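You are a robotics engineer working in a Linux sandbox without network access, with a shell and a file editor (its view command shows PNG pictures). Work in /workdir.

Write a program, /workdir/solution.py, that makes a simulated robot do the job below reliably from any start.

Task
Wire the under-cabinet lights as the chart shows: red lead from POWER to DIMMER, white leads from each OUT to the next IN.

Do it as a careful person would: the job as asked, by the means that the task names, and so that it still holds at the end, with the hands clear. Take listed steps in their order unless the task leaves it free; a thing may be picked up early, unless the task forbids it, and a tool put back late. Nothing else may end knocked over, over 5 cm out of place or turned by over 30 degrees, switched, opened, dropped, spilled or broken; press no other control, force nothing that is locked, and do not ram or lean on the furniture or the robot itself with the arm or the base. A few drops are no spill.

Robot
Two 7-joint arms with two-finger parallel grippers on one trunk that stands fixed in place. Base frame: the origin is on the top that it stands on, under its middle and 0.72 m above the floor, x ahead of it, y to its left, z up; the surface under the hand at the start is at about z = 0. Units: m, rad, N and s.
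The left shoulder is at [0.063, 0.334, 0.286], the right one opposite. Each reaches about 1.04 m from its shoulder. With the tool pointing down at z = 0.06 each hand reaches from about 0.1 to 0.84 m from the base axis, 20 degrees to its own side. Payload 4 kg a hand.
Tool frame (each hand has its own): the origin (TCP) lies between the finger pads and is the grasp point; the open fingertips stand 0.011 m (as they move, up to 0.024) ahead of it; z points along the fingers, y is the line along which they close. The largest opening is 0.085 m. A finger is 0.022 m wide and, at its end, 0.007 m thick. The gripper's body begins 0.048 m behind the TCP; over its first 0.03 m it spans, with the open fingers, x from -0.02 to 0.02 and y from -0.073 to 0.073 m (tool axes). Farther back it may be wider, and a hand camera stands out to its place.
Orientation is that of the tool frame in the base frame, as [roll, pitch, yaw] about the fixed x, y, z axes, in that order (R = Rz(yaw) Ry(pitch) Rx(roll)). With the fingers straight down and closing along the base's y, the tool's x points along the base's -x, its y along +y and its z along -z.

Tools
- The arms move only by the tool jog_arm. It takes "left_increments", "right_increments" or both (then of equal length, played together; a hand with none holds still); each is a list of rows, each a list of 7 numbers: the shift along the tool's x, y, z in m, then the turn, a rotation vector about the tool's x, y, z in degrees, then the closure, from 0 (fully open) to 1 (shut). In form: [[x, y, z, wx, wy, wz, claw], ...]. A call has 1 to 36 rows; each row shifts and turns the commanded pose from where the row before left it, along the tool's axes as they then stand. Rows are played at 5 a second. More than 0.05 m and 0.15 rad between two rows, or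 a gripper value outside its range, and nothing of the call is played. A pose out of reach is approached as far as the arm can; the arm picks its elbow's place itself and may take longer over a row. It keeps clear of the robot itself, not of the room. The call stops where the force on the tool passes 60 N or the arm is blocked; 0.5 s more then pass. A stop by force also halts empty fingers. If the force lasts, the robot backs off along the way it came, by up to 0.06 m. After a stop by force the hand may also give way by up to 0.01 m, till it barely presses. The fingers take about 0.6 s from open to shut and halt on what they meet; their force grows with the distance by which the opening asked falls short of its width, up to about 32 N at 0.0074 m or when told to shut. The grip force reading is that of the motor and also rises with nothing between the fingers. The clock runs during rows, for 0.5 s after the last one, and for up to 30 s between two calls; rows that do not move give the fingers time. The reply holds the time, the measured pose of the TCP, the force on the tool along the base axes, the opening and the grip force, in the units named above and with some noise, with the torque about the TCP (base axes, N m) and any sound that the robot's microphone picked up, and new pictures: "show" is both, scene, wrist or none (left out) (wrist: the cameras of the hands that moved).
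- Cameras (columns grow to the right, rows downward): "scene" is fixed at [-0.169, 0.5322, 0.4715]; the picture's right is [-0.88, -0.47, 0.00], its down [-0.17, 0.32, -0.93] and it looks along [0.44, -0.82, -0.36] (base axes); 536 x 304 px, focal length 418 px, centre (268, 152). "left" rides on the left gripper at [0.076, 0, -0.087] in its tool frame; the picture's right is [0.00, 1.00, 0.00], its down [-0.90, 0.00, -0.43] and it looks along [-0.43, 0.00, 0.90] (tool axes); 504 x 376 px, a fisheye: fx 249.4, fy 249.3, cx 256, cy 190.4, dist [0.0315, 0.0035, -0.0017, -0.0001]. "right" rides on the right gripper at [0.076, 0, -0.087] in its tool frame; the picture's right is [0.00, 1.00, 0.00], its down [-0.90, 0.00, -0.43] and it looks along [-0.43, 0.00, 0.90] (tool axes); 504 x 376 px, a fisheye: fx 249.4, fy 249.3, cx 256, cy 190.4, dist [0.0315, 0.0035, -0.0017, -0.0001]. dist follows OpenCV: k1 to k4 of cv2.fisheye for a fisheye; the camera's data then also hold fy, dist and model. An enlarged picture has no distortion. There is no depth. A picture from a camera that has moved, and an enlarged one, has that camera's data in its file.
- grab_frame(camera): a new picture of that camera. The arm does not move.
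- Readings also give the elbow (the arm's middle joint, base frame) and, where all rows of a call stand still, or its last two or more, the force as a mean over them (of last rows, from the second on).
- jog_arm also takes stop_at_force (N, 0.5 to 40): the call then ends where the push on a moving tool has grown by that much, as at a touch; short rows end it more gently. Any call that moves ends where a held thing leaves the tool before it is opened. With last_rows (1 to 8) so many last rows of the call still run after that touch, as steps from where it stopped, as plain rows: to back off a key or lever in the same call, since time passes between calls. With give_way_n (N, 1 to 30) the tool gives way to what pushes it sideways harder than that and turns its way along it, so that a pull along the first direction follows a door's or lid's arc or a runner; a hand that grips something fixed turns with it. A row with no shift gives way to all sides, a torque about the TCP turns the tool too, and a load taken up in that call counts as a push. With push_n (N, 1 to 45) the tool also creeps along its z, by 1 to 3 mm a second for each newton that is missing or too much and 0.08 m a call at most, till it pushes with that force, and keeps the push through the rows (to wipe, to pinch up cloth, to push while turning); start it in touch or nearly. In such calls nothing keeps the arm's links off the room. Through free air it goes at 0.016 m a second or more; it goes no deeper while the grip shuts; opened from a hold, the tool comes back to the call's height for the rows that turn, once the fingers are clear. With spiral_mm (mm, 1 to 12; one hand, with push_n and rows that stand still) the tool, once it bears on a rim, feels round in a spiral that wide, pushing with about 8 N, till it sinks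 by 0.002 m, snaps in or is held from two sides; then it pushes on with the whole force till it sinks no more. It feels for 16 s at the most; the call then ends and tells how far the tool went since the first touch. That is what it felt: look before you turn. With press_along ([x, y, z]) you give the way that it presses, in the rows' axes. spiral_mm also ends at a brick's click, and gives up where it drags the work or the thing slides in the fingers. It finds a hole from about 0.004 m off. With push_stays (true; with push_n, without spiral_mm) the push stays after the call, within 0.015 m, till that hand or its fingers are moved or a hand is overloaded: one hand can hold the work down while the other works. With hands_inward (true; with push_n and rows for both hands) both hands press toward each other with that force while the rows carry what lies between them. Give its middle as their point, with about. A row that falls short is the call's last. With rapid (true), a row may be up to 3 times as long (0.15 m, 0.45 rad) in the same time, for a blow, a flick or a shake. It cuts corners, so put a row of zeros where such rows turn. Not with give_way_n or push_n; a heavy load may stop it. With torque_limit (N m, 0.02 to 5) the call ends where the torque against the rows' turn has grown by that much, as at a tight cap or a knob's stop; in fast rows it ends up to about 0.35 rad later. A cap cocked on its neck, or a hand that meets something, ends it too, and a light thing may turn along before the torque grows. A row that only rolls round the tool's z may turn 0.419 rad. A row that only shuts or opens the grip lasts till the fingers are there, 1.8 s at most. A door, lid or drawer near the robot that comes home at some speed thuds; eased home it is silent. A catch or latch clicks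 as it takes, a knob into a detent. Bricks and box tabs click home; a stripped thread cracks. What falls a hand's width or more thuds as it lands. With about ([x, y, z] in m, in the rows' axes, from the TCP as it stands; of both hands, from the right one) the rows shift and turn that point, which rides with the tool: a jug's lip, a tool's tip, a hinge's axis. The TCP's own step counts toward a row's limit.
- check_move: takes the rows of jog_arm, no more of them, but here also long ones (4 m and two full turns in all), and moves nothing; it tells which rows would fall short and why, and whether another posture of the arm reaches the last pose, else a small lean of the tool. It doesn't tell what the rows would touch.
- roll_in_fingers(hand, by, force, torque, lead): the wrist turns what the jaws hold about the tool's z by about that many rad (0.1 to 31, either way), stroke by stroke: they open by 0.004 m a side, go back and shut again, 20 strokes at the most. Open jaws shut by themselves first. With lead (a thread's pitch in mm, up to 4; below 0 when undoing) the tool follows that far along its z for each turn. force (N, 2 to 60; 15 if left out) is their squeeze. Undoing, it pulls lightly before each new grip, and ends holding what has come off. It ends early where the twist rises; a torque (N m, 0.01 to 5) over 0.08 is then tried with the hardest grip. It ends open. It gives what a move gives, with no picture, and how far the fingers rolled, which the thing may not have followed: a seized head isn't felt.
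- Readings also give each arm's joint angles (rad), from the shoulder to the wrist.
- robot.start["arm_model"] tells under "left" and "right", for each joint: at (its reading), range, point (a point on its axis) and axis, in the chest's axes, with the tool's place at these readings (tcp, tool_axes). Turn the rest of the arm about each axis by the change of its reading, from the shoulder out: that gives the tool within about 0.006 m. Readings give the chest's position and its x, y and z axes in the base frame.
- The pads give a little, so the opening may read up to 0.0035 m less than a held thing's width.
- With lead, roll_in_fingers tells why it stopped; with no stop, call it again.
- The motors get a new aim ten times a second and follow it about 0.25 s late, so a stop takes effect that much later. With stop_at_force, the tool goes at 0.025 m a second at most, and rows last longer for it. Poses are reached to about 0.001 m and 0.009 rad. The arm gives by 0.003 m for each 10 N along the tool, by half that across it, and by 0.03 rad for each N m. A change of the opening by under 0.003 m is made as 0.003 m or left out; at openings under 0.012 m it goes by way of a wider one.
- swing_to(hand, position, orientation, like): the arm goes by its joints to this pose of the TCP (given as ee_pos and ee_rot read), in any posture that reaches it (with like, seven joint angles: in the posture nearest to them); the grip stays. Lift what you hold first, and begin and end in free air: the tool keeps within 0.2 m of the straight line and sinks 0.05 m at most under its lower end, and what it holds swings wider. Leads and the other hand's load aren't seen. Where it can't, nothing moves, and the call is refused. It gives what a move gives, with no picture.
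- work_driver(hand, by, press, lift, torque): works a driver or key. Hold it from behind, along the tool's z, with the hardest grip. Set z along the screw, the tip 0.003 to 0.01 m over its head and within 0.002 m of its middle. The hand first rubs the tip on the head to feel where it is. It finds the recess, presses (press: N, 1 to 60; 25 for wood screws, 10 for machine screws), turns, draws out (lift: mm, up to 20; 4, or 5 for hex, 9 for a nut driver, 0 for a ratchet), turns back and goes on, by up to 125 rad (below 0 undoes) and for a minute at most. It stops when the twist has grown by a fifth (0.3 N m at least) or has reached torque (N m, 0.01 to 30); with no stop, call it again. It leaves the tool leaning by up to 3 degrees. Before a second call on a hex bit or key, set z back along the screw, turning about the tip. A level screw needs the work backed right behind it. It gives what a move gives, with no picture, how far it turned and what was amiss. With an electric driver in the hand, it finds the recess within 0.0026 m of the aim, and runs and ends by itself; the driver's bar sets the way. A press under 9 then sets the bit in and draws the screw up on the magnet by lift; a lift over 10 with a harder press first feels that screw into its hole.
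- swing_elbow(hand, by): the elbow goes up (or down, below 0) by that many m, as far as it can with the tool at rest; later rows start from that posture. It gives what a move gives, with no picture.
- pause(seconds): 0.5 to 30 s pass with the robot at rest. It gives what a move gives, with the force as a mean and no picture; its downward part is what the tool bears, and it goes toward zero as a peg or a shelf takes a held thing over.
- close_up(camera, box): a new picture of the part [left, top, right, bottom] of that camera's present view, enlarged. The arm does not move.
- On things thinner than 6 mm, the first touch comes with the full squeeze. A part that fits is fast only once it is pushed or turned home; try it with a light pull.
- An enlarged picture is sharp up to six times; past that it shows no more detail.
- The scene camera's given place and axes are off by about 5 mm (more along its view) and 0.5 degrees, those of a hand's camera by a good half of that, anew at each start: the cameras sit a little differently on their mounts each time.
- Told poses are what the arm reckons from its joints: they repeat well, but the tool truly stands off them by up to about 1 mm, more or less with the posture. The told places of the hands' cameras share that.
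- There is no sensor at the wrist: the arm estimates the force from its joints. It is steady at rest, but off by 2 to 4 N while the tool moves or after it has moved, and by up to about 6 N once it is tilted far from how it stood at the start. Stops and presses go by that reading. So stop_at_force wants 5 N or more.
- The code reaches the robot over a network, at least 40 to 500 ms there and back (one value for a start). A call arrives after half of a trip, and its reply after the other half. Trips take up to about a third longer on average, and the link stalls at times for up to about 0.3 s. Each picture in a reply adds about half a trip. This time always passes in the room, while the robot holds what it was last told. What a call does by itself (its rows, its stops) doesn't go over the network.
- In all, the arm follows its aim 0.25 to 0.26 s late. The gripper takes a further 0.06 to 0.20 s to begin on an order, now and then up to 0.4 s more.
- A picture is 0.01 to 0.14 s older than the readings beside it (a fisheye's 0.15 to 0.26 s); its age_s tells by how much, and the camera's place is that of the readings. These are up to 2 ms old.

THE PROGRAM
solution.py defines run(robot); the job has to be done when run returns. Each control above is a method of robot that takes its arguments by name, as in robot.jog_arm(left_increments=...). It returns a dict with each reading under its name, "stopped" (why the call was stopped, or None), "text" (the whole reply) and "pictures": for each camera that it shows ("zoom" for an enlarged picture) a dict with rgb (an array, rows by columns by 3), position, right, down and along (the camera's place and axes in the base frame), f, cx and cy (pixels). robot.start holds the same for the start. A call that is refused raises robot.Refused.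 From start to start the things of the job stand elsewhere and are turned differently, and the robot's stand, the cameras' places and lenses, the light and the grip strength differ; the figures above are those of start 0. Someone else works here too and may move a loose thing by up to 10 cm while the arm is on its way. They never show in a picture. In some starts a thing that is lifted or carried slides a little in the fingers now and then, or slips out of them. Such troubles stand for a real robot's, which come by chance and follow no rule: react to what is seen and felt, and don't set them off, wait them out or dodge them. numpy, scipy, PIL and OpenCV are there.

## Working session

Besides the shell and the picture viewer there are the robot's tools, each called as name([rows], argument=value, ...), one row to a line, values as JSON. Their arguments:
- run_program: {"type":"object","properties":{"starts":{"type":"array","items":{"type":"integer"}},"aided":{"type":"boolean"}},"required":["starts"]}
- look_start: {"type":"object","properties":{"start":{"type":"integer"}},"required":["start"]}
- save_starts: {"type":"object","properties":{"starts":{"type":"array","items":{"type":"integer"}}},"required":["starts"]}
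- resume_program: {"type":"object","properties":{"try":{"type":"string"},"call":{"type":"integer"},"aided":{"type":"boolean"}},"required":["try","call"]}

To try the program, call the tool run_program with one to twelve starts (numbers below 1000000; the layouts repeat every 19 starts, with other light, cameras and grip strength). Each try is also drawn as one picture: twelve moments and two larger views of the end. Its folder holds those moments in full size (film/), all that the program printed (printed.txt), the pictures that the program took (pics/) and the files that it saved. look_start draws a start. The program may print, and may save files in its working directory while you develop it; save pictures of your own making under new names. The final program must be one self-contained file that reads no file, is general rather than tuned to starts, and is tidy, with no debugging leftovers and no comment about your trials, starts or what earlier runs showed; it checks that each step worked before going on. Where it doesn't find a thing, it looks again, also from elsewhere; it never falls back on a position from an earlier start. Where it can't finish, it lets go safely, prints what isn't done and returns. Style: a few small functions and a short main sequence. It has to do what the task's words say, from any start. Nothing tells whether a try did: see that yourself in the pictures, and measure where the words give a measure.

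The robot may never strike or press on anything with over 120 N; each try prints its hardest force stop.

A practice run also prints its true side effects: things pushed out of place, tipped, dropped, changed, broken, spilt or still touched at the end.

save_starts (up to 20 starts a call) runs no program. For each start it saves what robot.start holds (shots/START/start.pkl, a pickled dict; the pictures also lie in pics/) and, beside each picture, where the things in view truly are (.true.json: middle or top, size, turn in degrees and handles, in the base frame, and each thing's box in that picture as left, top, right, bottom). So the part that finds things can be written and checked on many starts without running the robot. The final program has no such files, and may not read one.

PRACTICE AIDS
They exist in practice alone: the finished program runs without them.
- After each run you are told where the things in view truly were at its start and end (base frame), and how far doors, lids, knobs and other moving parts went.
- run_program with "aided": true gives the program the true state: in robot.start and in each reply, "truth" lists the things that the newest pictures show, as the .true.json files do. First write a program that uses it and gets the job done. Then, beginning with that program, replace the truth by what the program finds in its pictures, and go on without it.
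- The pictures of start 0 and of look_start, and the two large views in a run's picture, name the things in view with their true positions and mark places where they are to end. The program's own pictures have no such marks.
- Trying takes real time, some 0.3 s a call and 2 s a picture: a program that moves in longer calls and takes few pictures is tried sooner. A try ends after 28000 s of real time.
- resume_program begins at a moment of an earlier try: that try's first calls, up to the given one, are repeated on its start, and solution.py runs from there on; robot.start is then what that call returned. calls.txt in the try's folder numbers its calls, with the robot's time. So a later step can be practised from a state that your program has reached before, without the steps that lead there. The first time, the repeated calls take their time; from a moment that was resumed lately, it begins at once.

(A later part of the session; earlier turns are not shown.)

View /workdir/dev/s.png

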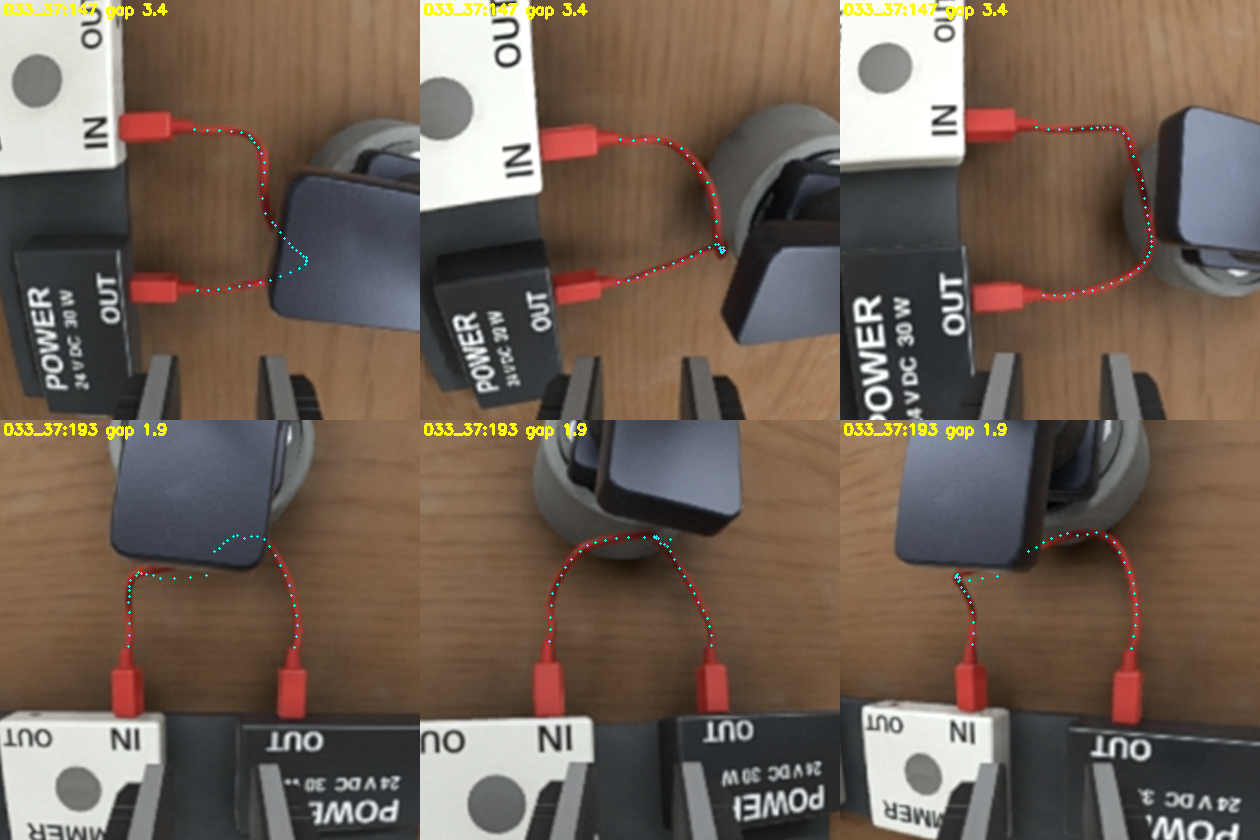

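```bash
cd /workdir && ls && wc -l src/*.py
```

```text
dev
pics
runs
shots
solution.py
src
start0
   72 src/a_head.py
   25 src/b_model.py
  239 src/c_view.py
  156 src/d_body.py
  262 src/e_plan.py
  222 src/f_robot.py
  466 src/g_job.py
 1442 total
```

```bash
cd /workdir && cat src/a_head.py src/b_model.py src/c_view.py
```

```text
"""Wire the under-cabinet lights: red lead POWER -> DIMMER, white leads from each OUT to the next IN.

Poses are 4 x 4 matrices in the base frame.
Rail frame: origin on the table under the middle of the dimmer's front, x toward light 3, y into the sockets.
Plug frame: origin in the middle of its body, x toward the pin, z up when it lies flat.
Chart frame: origin in the middle of its front foot, x along the foot, y toward its back.
"""
import itertools
from dataclasses import dataclass

import cv2
import numpy as np
from scipy import ndimage
from scipy.optimize import least_squares
from scipy.spatial.distance import cdist
from scipy.spatial.transform import Rotation

HANDS = ("left", "right")

# ---------------------------------------------------------------- geometry


def pose(position=(0, 0, 0), turn=(0, 0, 0)):
    """A pose from a position and a rotation vector."""
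    out = np.eye(4)
    out[:3, :3] = Rotation.from_rotvec(turn).as_matrix()
    out[:3, 3] = position
    return out


def flat_pose(x, y, z, yaw):
    return pose((x, y, z), (0, 0, yaw))


def unpose(t):
    """The position and rotation vector of a pose, as six numbers."""
    return np.r_[t[:3, 3], Rotation.from_matrix(t[:3, :3]).as_rotvec()]


def inverse(t):
    return np.linalg.inv(t)


def apply(t, points):
    return np.asarray(points, float) @ t[:3, :3].T + t[:3, 3]


def heading(t):
    return np.arctan2(t[1, 0], t[0, 0])


def wrap(angle):
    return (angle + np.pi) % (2 * np.pi) - np.pi


def length(v):
    return np.sqrt(np.einsum("...i,...i", v, v))


def unit(v):
    return v / np.maximum(length(v), 1e-12)[..., None]


def corners(low, high):
    return np.array(list(itertools.product(*zip(low, high))), float)


def rounded(low, high, radius):
    """A convex part: a box with rounded edges, as inner corners and a radius."""
    return corners(np.add(low, radius), np.subtract(high, radius)), radius


# ---------------------------------------------------------------- the things of the job

PITCH = 0.135
MODULES = [((k * PITCH - 0.044, 0, 0.012), (k * PITCH + 0.044, 0.08, 0.038)) for k in range(4)]
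MODULE_PARTS = [rounded(low, high, 0.002) for low, high in MODULES]
RAIL_BOXES = MODULES + [((-0.198, 0, 0.012), (-0.086, 0.062, 0.042)), ((-0.223, 0, 0), (0.493, 0.086, 0.012)),
                        ((0.1, 0.018, 0.03), (0.44, 0.078, 0.044))]
BENCH = ((-0.51, -0.335), (0.79, 0.545))  # in the frame of the rail that is screwed to it; the wall is at its back
CHART_WIDTH, CHART_LEAN, CHART_DEPTH, CHART_HEIGHT = 0.42, 0.143, 0.193, 0.265

SOCKET_HEIGHT = 0.0254
SOCKETS = {"POWER OUT": -0.113, "DIMMER IN": -0.027, "DIMMER OUT": 0.027, "1 IN": 0.108, "1 OUT": 0.162,
           "2 IN": 0.243, "2 OUT": 0.297, "3 IN": 0.378}
WIRING = [("red", "POWER OUT", "DIMMER IN"), ("white", "DIMMER OUT", "1 IN"), ("white", "1 OUT", "2 IN"),
          ("white", "2 OUT", "3 IN")]

PLUG_HALF, PLUG_FRONT, PIN, PLUG_TAIL, CABLE = 0.0065, 0.0129, 0.0093, -0.0245, 0.228
PLUG_PARTS = [rounded((-PLUG_FRONT, -PLUG_HALF, -PLUG_HALF), (PLUG_FRONT, PLUG_HALF, PLUG_HALF), 0.0015)]


def seat(rail, socket, roll=0.0):
    """The pose of a plug that is home in a socket, rolled about its pin."""
    return rail @ flat_pose(SOCKETS[socket], -PLUG_FRONT, SOCKET_HEIGHT, np.pi / 2) @ pose(turn=(roll, 0, 0))


# ---------------------------------------------------------------- pictures


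class View:
    """A picture, its camera's pose and lens, and the pose and opening of the hand that took it."""

    def __init__(self, picture, tool, width, correction, table=None):
        self.rgb = picture["rgb"].astype(np.float32)
        told = np.eye(4)
        told[:3] = np.column_stack([picture[key] for key in ("right", "down", "along", "position")])
        self.tool, self.width = tool, width
        self.shift = tool @ correction @ inverse(tool)
        self.camera = self.shift @ told
        self.eye = self.camera[:3, 3]
        self.focal = np.array([picture["f"], picture.get("fy", picture["f"])])
        self.centre = np.array([picture["cx"], picture["cy"]])
        self.fisheye = picture["dist"] if picture.get("model") == "fisheye" else None
        self.table = table_colour(self) if table is None else table
        red, green, blue = np.moveaxis(np.log(self.rgb + 8) - self.table, 2, 0)
        self.tint = {"white": np.clip(np.minimum(blue, 1.5 * green + 0.3) / 0.9, 0, 1),
                     "red": np.clip((red - green) / 0.7, 0, 1) * (red > -0.6)}
        self.edges = {"white": self.rgb[..., 2].copy(), "red": 100 * np.maximum(red - green, 0) * np.minimum(np.exp(red + 0.7), 1)}

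    def project(self, points):
        local = (points - self.eye) @ self.camera[:3, :3]
        if self.fisheye is None:
            return local[..., :2] / np.maximum(local[..., 2:], 1e-4) * self.focal + self.centre
        angle = np.arctan2(length(local[..., :2]), local[..., 2])
        bent = angle * (1 + angle ** 2 * np.polyval(self.fisheye[::-1], angle ** 2))
        return unit(local[..., :2]) * bent[..., None] * self.focal + self.centre

    def sample(self, image, points):
        """The image's values at a 2-D array of points in space."""
        return cv2.remap(image, self.project(points).astype(np.float32), None, cv2.INTER_LINEAR,
                         borderMode=cv2.BORDER_REPLICATE)

    def shows(self, points):
        """Which points lie within the picture and are not behind the camera's own gripper."""
        pixel = self.project(points)
        seen = np.all((pixel > 2) & (pixel < np.subtract(self.rgb.shape[1::-1], 3)), axis=-1)
        if self.fisheye is not None:
            seen &= length(pixel - self.centre) < 262
        eye, local = apply(inverse(self.tool), self.eye), apply(inverse(self.tool), points)
        for x in (-0.012, 0.0, 0.012, 0.021):
            share = (eye[0] - x) / np.maximum(eye[0] - local[..., 0], 1e-6)
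            y, z = (eye[k] + share * (local[..., k] - eye[k]) for k in (1, 2))
            out = np.abs(y) - self.width / 2
            tip = finger_tip(self.width)
            finger = (x < 0.02) & (z < tip + 0.002) & (out > -0.001) & (out < 0.016)
            linkage = (z < tip - 0.034) & (out > -0.003 + 0.9 * (z - tip + 0.04)) & (np.abs(y) < 0.08)
            seen &= ~((share < 1) & (finger | linkage))
        return seen


def finger_tip(width):
    """How far the fingertips stand ahead of the tool's origin at this opening."""
    return 0.024 - 0.013 * (width / 0.085) ** 2


class Grid:
    """Evenly spaced points on a level plane; rows run along the frame's y, columns along its x."""

    def __init__(self, frame, low, high, step, z):
        self.frame, self.low, self.step, self.z = frame, np.array(low), step, z
        columns, rows = np.meshgrid(*(np.arange(int((b - a) / step)) for a, b in zip(low, high)))
        self.points = self.place(np.dstack([columns, rows]))

    def place(self, cells):
        flat = self.low + np.asarray(cells) * self.step
        return apply(self.frame, np.concatenate([flat, np.full_like(flat[..., :1], self.z)], axis=-1))


def table_colour(view):
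    """The logarithm of the commonest warm colour under the camera."""
    around = Grid(flat_pose(*view.eye[:2], 0, 0), (-1, -1), (1, 1), 0.03, 0).points
    around = view.eye * (1, 1, 0) + (around - view.eye * (1, 1, 0)) * min(0.4, 1.5 * view.eye[2])
    seen = view.shows(around)
    logs = np.log((view.sample(view.rgb, around)[seen] if seen.sum() > 50 else view.rgb[::8, ::8].reshape(-1, 3)) + 8)
    near = length(logs[:, None] - logs[None, ::5]) < 0.15
    warm = logs[:, 0] - logs[:, 2] >= np.percentile(logs[:, 0] - logs[:, 2], 60)
    return np.median(logs[near[:, np.argmax(near[warm].sum(0))]], axis=0).astype(np.float32)


def overhead(views, colour, grid):
    """From -1 to 1, whether the views show that colour at the grid's points; 0 where none shows the point."""
    seen = np.array([view.shows(grid.points) for view in views])
    layers = np.array([2 * view.sample(view.tint[colour], grid.points) - 1 for view in views])
    return ((seen * layers).sum(0) / np.maximum(seen.sum(0), 1)).astype(np.float32)


def match_pattern(image, grid, pattern, reach, yaws, count=1):
    """The best (score, level pose) pairs at which pattern(x, y), with weights from -1 to 1, matches an image."""
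    cells = int(reach / grid.step)
    x, y = np.meshgrid(*[np.arange(-cells, cells + 1) * grid.step] * 2)
    best, best_yaw = np.full(image.shape, -1.0), np.zeros(image.shape)
    for yaw in yaws:
        weights = pattern(x * np.cos(yaw) + y * np.sin(yaw), y * np.cos(yaw) - x * np.sin(yaw)).astype(np.float32)
        score = cv2.filter2D(image, -1, weights / np.abs(weights).sum(), borderType=cv2.BORDER_CONSTANT)
        best_yaw[score > best] = yaw
        best = np.maximum(best, score)
    rows, columns = np.nonzero(best == ndimage.maximum_filter(best, int(0.6 * cells) * 2 + 1))
    peaks = sorted(zip(best[rows, columns], rows, columns), reverse=True)[:count]
    return [(score, flat_pose(*grid.place((column, row))[:2], 0, best_yaw[row, column] + heading(grid.frame)))
            for score, row, column in peaks]


def outline(parts, eye, spacing):
    """Points on the silhouette of convex parts as seen from eye, and the outward normals there."""
    points, normals = [], []
    for vertices, radius in parts:
        along = unit(vertices.mean(0) - eye)
        across = np.linalg.svd(along[None])[2][1:]
        flat = (vertices - eye) @ across.T / ((vertices - eye) @ along)[:, None]
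        hull = vertices[cv2.convexHull((flat * 1e3).astype(np.float32), returnPoints=False)[:, 0]]
        for a, b in zip(hull, np.roll(hull, -1, axis=0)):
            count = int(length(b - a) / spacing + 0.5)
            normal = unit(np.cross(a - eye, b - a))
            normal *= np.sign(normal @ (a - vertices.mean(0)))
            points += [a + (b - a) * (k + 0.5) / count + radius * normal for k in range(count)]
            normals += [normal] * count
    return np.reshape(points, (-1, 3)), np.reshape(normals, (-1, 3))


def edge_offsets(view, colour, parts, place, reach, spacing):
    """For each visible point of a thing's silhouette: how it moves with the thing's pose, how far out from it the
    picture falls most steeply, by which share it falls there, and the size of a pixel."""
    local, outward = outline(parts, apply(inverse(place), view.eye), spacing)
    points, normals = apply(place, local), outward @ place[:3, :3].T
    pixel = length(points - view.eye) / view.focal[0]
    offsets = np.arange(-30, 31) * np.maximum(0.5 * pixel, reach / 25)[:, None]
    profile = view.sample(view.edges[colour], points[:, None] + offsets[..., None] * normals[:, None])
    fall = -ndimage.gaussian_filter1d(profile, 1.5, axis=1, order=1)
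    share = fall / (ndimage.gaussian_filter1d(profile, 2.5, axis=1) + 20)
    peak = np.argmax(share * (np.abs(offsets) <= np.maximum(reach, 2 * pixel)[:, None]), axis=1)
    window = np.maximum(fall, 0) ** 2 * (np.abs(np.arange(61) - peak[:, None] + 0.5) < 4) + 1e-9
    return np.column_stack([outward, np.cross(local, outward), (window * offsets).sum(1) / window.sum(1),
                            4 * share[np.arange(len(peak)), peak], pixel])[view.shows(points)]


def fit_outline(views, colour, parts, guess, leeway, reaches, spacing):
    """Move a thing's pose until its silhouettes lie on the edges in the views.

    leeway holds the standard deviations of the guess along and about the thing's own axes.
    Returns the pose, its information matrix and the share of the visible silhouettes that was matched.
    """
    found, prior = guess, np.diag(1 / np.square(leeway))
    information, matched = np.zeros((6, 6)), 0.0
    for reach in reaches:
        edges = np.vstack([edge_offsets(view, colour, parts, found, reach, spacing) for view in views])
        if len(edges) < 8:
            return guess, np.zeros((6, 6)), 0.0
        rows, offset, sharp, noise = edges[:, :6], edges[:, 6], edges[:, 7] > 0.12, 0.5 * edges[:, 8] + 1e-4
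        moved, change = unpose(inverse(guess) @ found), np.zeros(6)
        for tolerance in reach * np.array([1, 0.5, 0.3, 0.2, 0.15]):
            miss = (offset - rows @ change) / np.maximum(tolerance, noise)
            weight = sharp / (1 + miss ** 2) ** 2 / noise ** 2 / 4
            information = rows.T * weight @ rows
            change = np.linalg.solve(information + prior, rows.T * weight @ offset - prior @ moved)
        found = found @ pose(change[:3], change[3:])
        matched = np.mean(sharp & (np.abs(offset - rows @ change) < 2 * noise))
    return found, information, matched


def fit_plug(views, colour, spot):
    """The pose of the plug seen near a spot, which its lead may hold tilted or off the bench; or None."""
    rise = (views[0].eye - spot[:3, 3]) / (views[0].eye[2] - spot[2, 3])
    reaches = (0.004, 0.002, 0.001, 0.001)
    flat = fit_outline(views, colour, PLUG_PARTS, spot, (0.005, 0.005, 0.0003, 0.01, 0.01, 0.2), reaches, 0.0012)
    free = max((fit_outline(views, colour, PLUG_PARTS, pose(height * rise) @ spot @ pose(turn=(0, pitch, 0)),
                            (0.005, 0.005, 0.005, 0.2, 0.3, 0.2), reaches, 0.0012)
                for height, pitch in ((0, 0), (0.004, 0.4), (0.004, -0.3), (0.014, 0.4), (0.026, 0.4))),
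               key=lambda fit: fit[2])
    if flat[2] > 0.45 and (flat[2] > free[2] or (abs(free[0][2, 0]) < 0.07 and free[0][2, 3] < PLUG_HALF + 0.0025)):
        return flat_pose(*flat[0][:2, 3], PLUG_HALF, heading(flat[0]))
    if free[2] > 0.45:
        return flat_pose(*free[0][:3, 3], heading(free[0])) @ pose(turn=(0, -np.arcsin(free[0][2, 0]), 0))
    return None


def rail_pattern(x, y):
    """Four white tops with darker gaps and borders."""
    x = x + 1.5 * PITCH
    index = np.clip(np.round(x / PITCH), 0, 3)
    beside, behind = np.abs(x - index * PITCH), np.abs(y)
    top = (beside < 0.04) & (behind < 0.037)
    gap = (beside > 0.052) & (beside < 0.12) & (behind < 0.037)
    border = (beside < 0.07) & (behind > 0.047) & (behind < 0.057)
    return top * 1.0 - gap * 1.0 - border * 0.5


def bare_share(views, grid):
    """The share of a grid's points at which the views show the table's warm colour."""
    logs = np.vstack([np.log(v.sample(v.rgb, grid.points)[v.shows(grid.points)] + 8) - v.table for v in views])
    return np.mean(logs[:, 0] - logs[:, 2] > -0.3) if len(logs) > 100 else 0.4


def find_rail(views):
    """The rail's rough pose, or None; the black power supply marks its first end."""
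    grid = Grid(np.eye(4), (-0.3, -0.9), (1.2, 0.9), 0.006, 0.038)
    (score, middle), = match_pattern(overhead(views, "white", grid), grid, rail_pattern, 0.33,
                                     np.radians(np.arange(0, 180, 2)))
    choices = [middle @ flat_pose(0, 0, 0, yaw) @ pose((-1.5 * PITCH, -0.04, 0)) for yaw in (0, np.pi)]
    bare = [bare_share(views, Grid(rail, (-0.19, 0.012), (-0.08, 0.072), 0.004, 0.012)) for rail in choices]
    return choices[int(np.argmin(bare))] if score > 0.55 and min(bare) < min(0.15, max(bare) - 0.12) else None


def chart_pattern(x, y):
    """The chart's front foot: white behind it, table before it and past its ends."""
    along = np.abs(x) - CHART_WIDTH / 2
    sheet = (along < 0) & (y > 0.002) & (y < 0.014)
    before = (along < 0.04) & (y < -0.002) & (y > -0.014)
    past = (along > 0.006) & (along < 0.04) & (y >= -0.002) & (y < 0.01)
    return sheet * 1.0 - before - past


def find_chart(views, rail):
    """The score and pose of the best place for the chart on the bench behind the rail."""
    grid = Grid(rail, (-0.45, 0.1), (0.75, 0.5), 0.003, 0)
    return match_pattern(overhead(views, "white", grid), grid, chart_pattern, 0.255,
                         np.radians(np.arange(-30, 31)))[0]


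def plug_pattern(x, y):
    """A plug's body and tail, with bare table beside them and past the pin."""
    y = np.abs(y)
    body = (np.abs(x) < 0.011) & (y < 0.0055)
    tail = (x < -0.013) & (x > -0.03) & (y < 0.002)
    beside = (np.abs(x) < 0.012) & (y > 0.0105) & (y < 0.0135)
    shoulders = (np.abs(x) > 0.018) & (np.abs(x) < 0.025) & (y > 0.006) & (y < 0.01)
    ahead = (x > 0.026) & (x < 0.033) & (y < 0.006)
    return body + 1.5 * tail - 1.0 * beside - shoulders - ahead


def spot_plugs(view, colour, room, middle, reach):
    """(score, rough pose) of what looks like a plug lying on the bench near a point."""
    grid = Grid(flat_pose(*middle[:2], 0, heading(room.rail)), -np.array(reach), reach, 0.001, PLUG_HALF)
    found = match_pattern(overhead([view], colour, grid), grid, plug_pattern, 0.035,
                          np.radians(np.arange(0, 360, 7.5)), 12)
    return [(score, plug @ pose((0, 0, PLUG_HALF))) for score, plug in found if score > 0.45]
```

```bash
cd /workdir && cat src/d_body.py src/e_plan.py
```

```text
# ---------------------------------------------------------------- the arms and the room that they need

SHOULDER = {"left": np.array([0.06, 0.33, 0.286]), "right": np.array([0.06, -0.33, 0.286])}
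SENSE = {"left": np.array([-1, 1, 1, 1, 1, 1, 1]), "right": np.array([1, 1, -1, 1, -1, 1, -1])}
BRACKET = (-0.12, -0.032, 0.085), (0.062, 0.032, 0.11)
UPPER_ARM, FOREARM, HAND = 0.421, 0.314, 0.3095
LOWEST = np.array([-2.9, -1.0, -2.9, 0.35, -2.9, -1.98, -2.9])
HIGHEST = np.array([2.9, 1.9, 2.9, 2.505, 2.9, 1.98, 2.9])
EFFORT = np.array([1, 1, 0.7, 1, 0.5, 0.6, 0.3])
PARKED = np.array([0, 0, 0, 0.5, 0, -0.4, 0])
SWIVELS = np.array([0, 0.2, -0.2, 0.45, -0.45, 0.75, -0.75])
ABOUT_FACE = np.diag([-1.0, -1, 1])


def euler(axes, angles):
    return Rotation.from_euler(axes, angles).as_matrix()


def forward(hand, postures):
    """Elbow, wrist and tool pose for each row of joint angles."""
    angles = np.atleast_2d(postures) * SENSE[hand]
    upper = euler("ZYZ", angles[:, :3])
    lower = upper @ euler("Y", angles[:, 3:4])
    elbow = SHOULDER[hand] + UPPER_ARM * upper[:, :, 2]
    wrist = elbow + FOREARM * lower[:, :, 2]
    tool = np.tile(np.eye(4), (len(angles), 1, 1))
    tool[:, :3, :3] = lower @ euler("ZYZ", angles[:, 4:]) @ ABOUT_FACE
    tool[:, :3, 3] = wrist + HAND * tool[:, :3, 2]
    return elbow, wrist, tool


def ball_joint(turn, flipped):
    """The z-y-z angles of rotations, with the middle angle below zero where flipped."""
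    sign = np.where(flipped, -1, 1)
    return np.stack([np.arctan2(sign * turn[..., 1, 2], sign * turn[..., 0, 2]),
                     sign * np.arccos(np.clip(turn[..., 2, 2], -1, 1)),
                     np.arctan2(sign * turn[..., 2, 1], -sign * turn[..., 2, 0])], axis=-1)


def backward(hand, tools):
    """Joint angles for tool poses, with one more axis: each swivel of the elbow, with either flip of the wrist."""
    tools = np.asarray(tools)[..., None, :, :]
    reach = tools[..., :3, 3] - HAND * tools[..., :3, 2] - SHOULDER[hand]
    span, along = length(reach)[..., None], unit(reach)
    side = unit(np.cross((0, 0, 1), along))
    axis = np.cos(SWIVELS)[:, None] * side + np.sin(SWIVELS)[:, None] * np.cross(along, side)
    rise = np.arccos(np.clip((UPPER_ARM ** 2 + span ** 2 - FOREARM ** 2) / (2 * UPPER_ARM * span), -1, 1))
    first = np.cos(rise) * along + np.sin(rise) * np.cross(along, axis)
    second = unit(reach - UPPER_ARM * first)
    upper, lower = (np.stack([np.cross(axis, link), axis, link], axis=-1) for link in (first, second))
    shoulder = ball_joint(upper, upper[..., 2, 0] > 0)
    bend = np.arccos(np.clip((first * second).sum(-1, keepdims=True), -1, 1))
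    turn = lower.swapaxes(-1, -2) @ tools[..., :3, :3] @ ABOUT_FACE
    flips = [np.concatenate([shoulder, bend, ball_joint(turn, flip)], axis=-1) for flip in (False, True)]
    return np.concatenate(flips, axis=-2) * SENSE[hand]


def hand_balls(width):
    """Balls (x, y, z, radius) in the tool frame that cover the hand, with more to spare away from the tips."""
    tip, pad = finger_tip(width), width / 2
    half = [(x, pad + 0.0035, tip - z, 0.0035) for x in (-0.0078, 0.0078) for z in (0.0032, 0.009, 0.015)]
    half += [(x, pad + 0.0065, tip - z, 0.0065) for x in (-0.005, 0.005) for z in (0.022, 0.03, 0.038)]
    half += [(x, pad + y, tip - z, 0.012) for x in (-0.008, 0.008) for y, z in ((0.011, 0.052), (0.027, 0.066))]
    half += [(0, 0.046 + 0.1 * width, -0.067, 0.022), (0, 0.018, -0.066, 0.026), (0.064, 0.024, -0.152, 0.032)]
    middle = [(0, 0, -0.105, 0.048), (0, 0, -0.15, 0.052), (0, 0, -0.2, 0.054), (0, 0, -0.25, 0.056),
              (-0.04, 0, -0.098, 0.028), (-0.04, 0, -0.12, 0.028), (0.085, 0, -0.098, 0.03), (0.055, 0, -0.112, 0.022)]
    return np.vstack([half, np.multiply(half, (1, -1, 1, 1)), middle])


def guarded_points(width):
    """The points of the hand that the robot's own guard keeps away from the arms' columns."""
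    tip, pad = finger_tip(width), width / 2
    half = [(x, *rest) for x in (-0.008, 0.008)
            for rest in ((pad + 0.0046, tip - 0.004), (pad + 0.026, tip - 0.05), (0.056 + 0.12 * width, -0.066))]
    half += [(-0.048, 0.013, -0.086), (-0.048, 0.013, -0.1)]
    return np.vstack([half, np.multiply(half, (1, -1, 1))])


def box_distance(points, low, high):
    outside = np.abs(points - np.add(low, high) / 2) - np.subtract(high, low) / 2
    return length(np.maximum(outside, 0))


def rod_distance(points, a, b, radius):
    offset, span = points - a, np.subtract(b, a)
    share = np.clip(np.einsum("...i,...i", offset, span) / length(span) ** 2, 0, 1)
    return length(offset - share[..., None] * span) - radius


def behind_robot(eye, points):
    """Whether the trunk's foot, its bracket or an arm's column stands between an eye above them and the points."""
    low, high = (points + (eye - points) * np.clip((z - points[:, 2:]) / (eye[2] - points[:, 2:]), 0, 1) for z in (0.035, 0.1))
    columns = [rod_distance(top[:2], points[:, :2], eye[:2], 0.046) for top in SHOULDER.values()]
    foot = (np.minimum(length(low[:, :2]), length(points[:, :2])) < 0.05) & (points[:, 2] < 0.035)
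    return foot | (np.min(columns, axis=0) < 0) | (box_distance(high, *BRACKET) == 0)


class Room:
    """What a hand and its arm have to keep clear of, and what that leaves them at each socket."""

    def __init__(self, rail, postures):
        self.rail, self.postures = rail, postures
        self.chart = None
        self.plugged = set()
        self.working = None
        self.puts, self.lays = {}, {}

    def fixture_distance(self, points):
        """To the rail with its modules, the chart and the wall."""
        local = apply(inverse(self.rail), points)
        gap = BENCH[1][1] - local[..., 1]
        low = local[..., 2] < 0.16
        if low.any():
            gap[low] = np.min([gap[low]] + [box_distance(local[low], *box) for box in RAIL_BOXES], axis=0)
        if self.chart is None:
            return np.minimum(gap, box_distance(local, (-0.3, 0.17, 0), (0.6, BENCH[1][1], CHART_HEIGHT)))
        x, y, z = np.moveaxis(apply(inverse(self.chart), points), -1, 0)
        front = (CHART_LEAN * z - CHART_HEIGHT * y) / np.hypot(CHART_LEAN, CHART_HEIGHT)
        return np.minimum(gap, np.max([front, np.abs(x) - CHART_WIDTH / 2, y - CHART_DEPTH, z - CHART_HEIGHT], axis=0))

    def robot_distance(self, points, hand):
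        """To the trunk, both arms' columns, and the other arm."""
        other = HANDS[hand == "left"]
        elbow, wrist, tool = (part[0] for part in forward(other, self.postures[other]))
        rods = [((0, 0, 0), (0, 0, 0.035), 0.05), ((-0.01, 0, 0.1), (-0.18, 0, 0.85), 0.028),
                ((-0.17, 0, 0.86), (-0.09, 0, 0.84), 0.075),
                (SHOULDER[other], elbow, 0.075), (elbow, wrist, 0.07), (wrist, tool[:3, 3], 0.11)]
        for top in SHOULDER.values():
            rods += [(top * (1, 1, 0), top, 0.046), (top, top + (0, 0, 0.01), 0.068)]
        return np.min([rod_distance(points, *rod) for rod in rods]
                      + [box_distance(points, *BRACKET)], axis=0)

    def distance(self, points, hand):
        return np.minimum(self.fixture_distance(points), self.robot_distance(points, hand))

    def clearance(self, hand, postures, width, floor):
        """The least free space round arm and hand in each posture, all but the fingers kept above the height floor."""
        shape, postures = np.shape(postures)[:-1], np.reshape(postures, (-1, 7))
        result = np.full(len(postures), -1.0)
        within = np.all((postures > LOWEST) & (postures < HIGHEST), axis=1)
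        if within.any():
            elbow, wrist, tool = forward(hand, postures[within])
            balls = hand_balls(width)
            points, guarded = (local @ tool[:, :3, :3].swapaxes(1, 2) + tool[:, None, :3, 3]
                               for local in (balls[:, :3], guarded_points(width)))
            guard = rod_distance(np.abs(guarded - (0.0643, 0, 0)), (0, 0.3326, 0.052), (0, 0.3326, 0.3), 0.0625)
            own = rod_distance(points, SHOULDER[hand], elbow[:, None], 0.055)
            steps = np.linspace(0, 1, 6)[:, None]
            links = np.concatenate([elbow[:, None] + 0.5 * steps * (SHOULDER[hand] - elbow)[:, None],
                                    wrist[:, None] + steps * (elbow - wrist)[:, None]], axis=1)
            around = np.minimum(self.distance(points, hand), own) - balls[:, 3]
            above = np.where(balls[:, 3] > 0.007, points[..., 2] - balls[:, 3] - floor, 1)
            result[within] = np.hstack([around, above, guard, self.distance(links, hand) - 0.068]).min(1)
        return result.reshape(shape)


# ---------------------------------------------------------------- planning

GRIPS = [(side, np.radians(lean)) for side in (1, -1) for lean in (0, 5, 12, 20, 28, 38, -15)]
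APPROACHES = [(np.radians(roll), gap) for gap in (0.004, 0.0006) for roll in (0, 15, -15, 28, -28, 40, -40, 48, -48)]
LAYS = np.radians(np.arange(-80, 81, 16))
HOLD, AJAR, OPEN = 0.013, 0.022, 0.032
CARRY_HEIGHT, LAY_LENGTH = 0.35, 0.21


def grip_pose(side, lean):
    """The tool in the plug's frame: camera on the pin's side (1) or the lead's (-1), hand leaning over the pin.

    The fingertips end just above the table, and far enough back to leave the socket's module untouched.
    """
    setback = max(0.0015, 0.011 / np.cos(lean) + 0.012 * np.tan(lean) + 0.003 - PLUG_FRONT)
    height = 0.0012 - PLUG_HALF + 0.011 * abs(np.sin(lean))
    tips = pose((height * np.tan(lean) - setback, 0, height), (0, lean, 0))
    return tips @ np.diag([side, -side, -1.0, 1]) @ pose((0, 0, -finger_tip(HOLD)))


GRIP_POSES = np.array([grip_pose(*grip) for grip in GRIPS])
GRIP_COSTS = np.array([1.5 * lean ** 2 + 0.2 * (side < 0) for side, lean in GRIPS])
APPROACH_COSTS = np.array([1.5 * roll ** 2 + 1.5 * (gap < 0.003) for roll, gap in APPROACHES])


def shifted(t, by):
    """A pose moved along the base's axes."""
    return pose(by) @ t


def strain(postures):
    """How awkward postures are: twisted, stretched, or near the end of a joint's range."""
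    excess = np.maximum(np.abs(postures) - (2.5, 1.4, 2.0, 2.45, 2.0, 1.8, 2.4), 0)
    return (excess @ (2, 1, 1, 4, 1, 2, 2) + 2 * np.maximum(0.8 - postures[..., 3], 0)
            + 0.1 * np.abs(postures[..., [2, 4]]).sum(-1))


def rate_ways(room, hand, ways, width, floor):
    """For ways (..., step, 4, 4) of the tool: the postures (..., branch, step, 7) and each branch's cost."""
    postures = backward(hand, ways).swapaxes(-2, -3)
    gap = room.clearance(hand, postures, width, floor).min(-1)
    smooth = np.abs(np.diff(postures, axis=-2)).max((-1, -2), initial=0) < 1.0
    cost = strain(postures).max(-1) + 0.6 * np.abs(np.tile(SWIVELS, 2)) + 60 * np.maximum(0.008 - gap, 0)
    return postures, np.where((gap > 0) & smooth, cost, np.inf)


def pick_way(plug, grip):
    """The tool before the plug, nearer, round it, and lifted with it toward its lead."""
    tool = plug @ grip
    lifted = shifted(tool, (0, 0, 0.06) - 0.025 * plug[:3, 0])
    return np.array([tool @ pose((0, 0, -0.07)), tool @ pose((0, 0, -0.03)), tool, lifted])


def socket_ways(rail, socket):
    """For each approach, the plug over the module, above its place, with a gap before the socket, and home."""
    ways = []
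    for roll, gap in APPROACHES:
        home = seat(rail, socket, roll)
        before = home @ pose((-PIN - gap, 0, 0))
        ways.append([shifted(home @ pose((0.012, 0, 0)), (0, 0, 0.06)), shifted(before, (0, 0, 0.02)), before, home])
    return np.array(ways)


def rate_picks(room, hand, plug):
    """Postures and costs by grip and branch for taking a plug."""
    postures, cost = rate_ways(room, hand, np.array([pick_way(plug, grip) for grip in GRIP_POSES]), OPEN, 0.012)
    return postures, cost + GRIP_COSTS[:, None] + 0.4 * (hand != room.working)


def rate_puts(room, hand, socket):
    """Postures and costs by grip, approach and branch for putting a plug into a socket.

    The hand stays above the plugs in the other sockets, unless there is no such way.
    """
    ways = socket_ways(room.rail, socket) @ GRIP_POSES[:, None, None]
    postures, cost = rate_ways(room, hand, ways, HOLD, 0.033)
    if np.isinf(cost.min()):
        cost = rate_ways(room, hand, ways, HOLD, 0.021)[1] + 4
    return postures, cost + APPROACH_COSTS[:, None]


def lead_turn(room, first, second, plug):
    """The turn of a lead's loose plug that takes it to its socket without a twist in the lead."""
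    sense = np.sign(SOCKETS[second] - SOCKETS[first])
    return sense * (np.pi - 1.2) - wrap(heading(plug) - heading(room.rail) + np.pi / 2 - sense * 1.2)


def plug_turn(hand, starts, ends, grip):
    """How far a held plug turns about the vertical when the joints go straight from starts to ends."""
    postures = starts[:, None] + np.linspace(0, 1, 12)[:, None] * (ends - starts)[:, None]
    plugs = forward(hand, postures.reshape(-1, 7))[2] @ inverse(grip)
    return wrap(np.diff(np.arctan2(plugs[:, 1, 0], plugs[:, 0, 0]).reshape(-1, 12))).sum(1)


@dataclass
class Plan:
    """How one plug gets into one socket; grip and approach are indices, pick, put and lay hold postures."""
    cost: float
    hand: str
    plug: np.ndarray
    grip: int
    pick: np.ndarray
    socket: str
    approach: int
    put: np.ndarray
    lay: np.ndarray = ()


def second_plans(room, plugs, first, second):
    """Plans for one of the (cost, plug) pairs that may be the loose end of the lead in the socket first."""
    plans = []
    for hand, (extra, plug) in itertools.product(HANDS, plugs):
        picks, pick_cost = rate_picks(room, hand, plug)
        postures, put_cost = room.puts[hand, second]
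        for g, grip in enumerate(GRIP_POSES):
            cost = pick_cost[g][:, None, None] + put_cost[g]
            a, r, b = np.nonzero(cost < min(cost.min() + 1.5, 1e3))
            if len(a):
                starts, ends = picks[g, a, -1], postures[g, r, b, 0]
                twisted = np.abs(plug_turn(hand, starts, ends, grip) - lead_turn(room, first, second, plug)) > np.pi
                total = extra + cost[a, r, b] + 4.0 * twisted + 0.3 * length((ends - starts) * EFFORT)
                k = total.argmin()
                plans.append(Plan(total[k], hand, plug, g, picks[g, a[k]], second, r[k], ends[k]))
    return plans


def laid_plug(room, socket, angle):
    """Where the trailing plug comes to lie when its lead is laid out from a socket at this angle to straight out."""
    return room.rail @ flat_pose(SOCKETS[socket], -0.03, PLUG_HALF, angle - np.pi / 2) @ pose((LAY_LENGTH, 0, 0))


def rate_lays(room, first, second):
    """For each angle of laying, the cost of the lead's bow touching the robot and of fetching the trailing plug."""
    costs = np.full(len(LAYS), np.inf)
    for k, angle in enumerate(LAYS):
        plug = laid_plug(room, first, angle)
        starts = apply(plug, (-LAY_LENGTH + 0.02, 0, 0)), apply(room.rail, (SOCKETS[first], -0.105, 0.01))
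        straight, bowed = room.robot_distance(np.linspace(starts, apply(plug, (0.03, 0, 0)), 12), "left").T
        if straight.min() > 0.003 and straight[-2] > 0.04:
            best = min((plan.cost for plan in second_plans(room, [(0, plug)], first, second)), default=np.inf)
            costs[k] = (1.3 * best + 20 * max(0.1 - straight[-2], 0) + 0.3 * angle ** 2
                        + 25 * np.maximum(0.01 - bowed, 0).sum())
    return costs


def lay_costs(room, socket, plugged):
    """For each angle of laying, its own cost and that of the trailing plug landing near a finished lead's loop."""
    places = apply(inverse(room.rail), [laid_plug(room, socket, angle)[:3, 3] for angle in LAYS])
    loops = [((SOCKETS[a] - 0.01, -0.14, 0), (SOCKETS[b] + 0.01, 0, 0.05)) for _, a, b in WIRING if {a, b} <= plugged]
    return room.lays[socket] + sum(40 * np.clip(0.06 - box_distance(places, *loop), 0, 0.08) for loop in loops)


def lay_way(room, socket, angle, hover):
    """The held plug on its way down, so that the trailing plug lands at its place and tips away from the socket."""
    out = (laid_plug(room, socket, angle)[:3, 3] + 0.04 * room.rail[:3, 1] - hover[:3, 3]) * (1, 1, 0)
    steps = ((1, CARRY_HEIGHT), (0.95, 0.26), (0.5, 0.185), (0, hover[2, 3]))
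    return np.array([shifted(hover, share * out + (0, 0, z - hover[2, 3])) for share, z in steps])


def first_plans(room, plugs, sockets):
    """Plans for taking one of the (cost, plug) pairs of loose leads to one of two sockets."""
    plans = []
    for hand in HANDS:
        rated = [rate_picks(room, hand, plug) for _, plug in plugs]
        picks = np.array([postures for postures, _ in rated])
        pick_cost = np.array([cost + extra for (_, cost), (extra, _) in zip(rated, plugs)])
        for socket in sockets:
            put_cost, lay_cost = room.puts[hand, socket][1], lay_costs(room, socket, room.plugged)
            rough, hovers = pick_cost.min((0, 2))[:, None] + put_cost.min(2), socket_ways(room.rail, socket)[:, 0]
            for g, r in zip(*np.unravel_index(np.argsort(rough, axis=None)[:16], rough.shape)):
                if np.isfinite(rough[g, r] + lay_cost.min()):
                    ways = np.array([lay_way(room, socket, angle, hovers[r]) for angle in LAYS]) @ GRIP_POSES[g]
                    postures, way_cost = rate_ways(room, hand, ways, HOLD, 0.04)
                    cost = 0.3 * way_cost + lay_cost[:, None] + put_cost[g, r]
                    d, b = np.unravel_index(cost.argmin(), cost.shape)
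                    p, a = np.unravel_index(pick_cost[:, g].argmin(), pick_cost[:, g].shape)
                    plans.append(Plan(cost[d, b] + pick_cost[p, g, a], hand, plugs[p][1], g, picks[p, g, a],
                                      socket, r, postures[d, b, -1], postures[d, b, :-1]))
    return [plan for plan in plans if np.isfinite(plan.cost)]


def lead_cost(room, sockets, plugged):
    """The least cost of putting a lead between two sockets; infinite where no hand can do it."""
    return min(room.puts[hand, socket][1].min() + lay_costs(room, socket, plugged).min()
               for hand in HANDS for socket in sockets)


def wiring_order(room):
    """The red lead first, then the white ones: the awkward ones early, and with the most room for laying each."""
    def cost(order):
        return sum(min(lead_cost(room, lead[1:], set().union(*order[:k])), 1e3) * (1 + 0.2 * k)
                   for k, lead in enumerate(order))
    return min(([WIRING[0], *whites] for whites in itertools.permutations(WIRING[1:])), key=cost)


PINCHES = np.array(list(itertools.product((0, 0.35, -0.35, 0.6, -0.6), (0, 0.35, -0.35, 0.6, -0.6), (0, 0.5, -0.5))) * 2)
PINCH_POSES = np.array([pose(turn=(0, 0, yaw + np.pi * (2 * k >= len(PINCHES)))) @ pose(turn=(x, y, 0))
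                        for k, (x, y, yaw) in enumerate(PINCHES)]) @ np.diag([1.0, -1, -1, 1])


def drag_plan(room, hand, point, along, target):
    """The cost, first posture and tool poses of the best way to pinch a cable at a point and bring it to a target."""
    tools = flat_pose(*point, np.arctan2(along[1], along[0])) @ PINCH_POSES
    depth = np.minimum(0.008, (point[2] - 0.001 - np.abs(tools[:, 2, :2]) @ (0.011, 0.018)) / -tools[:, 2, 2])
    tools[:, :3, 3] += (depth - finger_tip(0))[:, None] * tools[:, :3, 2]
    shift, rise = target - point, max(0.05 - point[2], 0.01)
    stations = [(0, 0, 0), (*0.25 * shift[:2], rise), (*0.75 * shift[:2], max(rise, shift[2])), shift]
    ways = np.stack([tools @ pose((0, 0, -0.06))] + [shifted(tools, by) for by in stations], axis=1)
    postures, cost = rate_ways(room, hand, ways, AJAR, 0.033)
    cost += np.where(depth > 0, length(PINCHES) ** 2 + 100 * (0.008 - depth), np.inf)[:, None]
    best = np.unravel_index(cost.argmin(), cost.shape)
    return cost[best] + 0.4 * (hand != room.working), postures[best][0], ways[best[0]]


def advance(allowed, start, goal):
    """The last allowed posture on the straight line from start to goal."""
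    line = np.linspace(start, goal, int(np.abs(goal - start).max() / 0.04) + 2)
    blocked = np.flatnonzero(~allowed(line[1:]))
    return line[blocked[0]] if len(blocked) else goal


def grow(allowed, tree, target):
    """Extend the nearest of a tree's paths toward a target; returns the new path."""
    path = tree[np.argmin(length((np.array([path[-1] for path in tree]) - target) * EFFORT))]
    end = advance(allowed, path[-1], target)
    if np.abs(end - path[-1]).max() > 0.02:
        tree.append(path + [end])
    return path + [end]


def shorten(allowed, path, rng):
    """The path with its detours and needless stops cut out."""
    for _ in range(60 if len(path) > 2 else 0):
        i, j = np.sort(rng.integers(len(path) - 1, size=2))
        a, b = (path[k] + rng.random() * (path[k + 1] - path[k]) for k in (i, j))
        if i < j and advance(allowed, a, b) is b:
            path = path[:i + 1] + [a, b] + path[j + 1:]
    stops, here = [], 0
    while here < len(path) - 1:
        here = next(k for k in range(len(path) - 1, here, -1)
                    if k == here + 1 or advance(allowed, path[here], path[k]) is path[k])
        stops.append(path[here])
    return stops


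def route(allowed, start, goal, rng):
    """Stops that lead from start to goal through allowed postures, by two random trees that meet; or None."""
    if advance(allowed, start, goal) is goal:
        return [goal]
    trees = [[start]], [[goal]]
    for k in range(500):
        own, other = trees[k % 2], trees[1 - k % 2]
        base = own[rng.integers(len(own))][-1]
        targets = base + rng.uniform(0, 0.6) * (other[0][0] - base)
        targets = targets + rng.normal(size=(24, 7)) * rng.uniform(0.1, 0.6) * (1, 1, 0.5, 1, 0.5, 1, 2)
        out = grow(allowed, own, targets[np.argmax(allowed(targets))])
        back = grow(allowed, other, out[-1])
        if back[-1] is out[-1]:
            return shorten(allowed, (out + back[-2::-1])[::1 - 2 * (k % 2)], rng)
    return None
```

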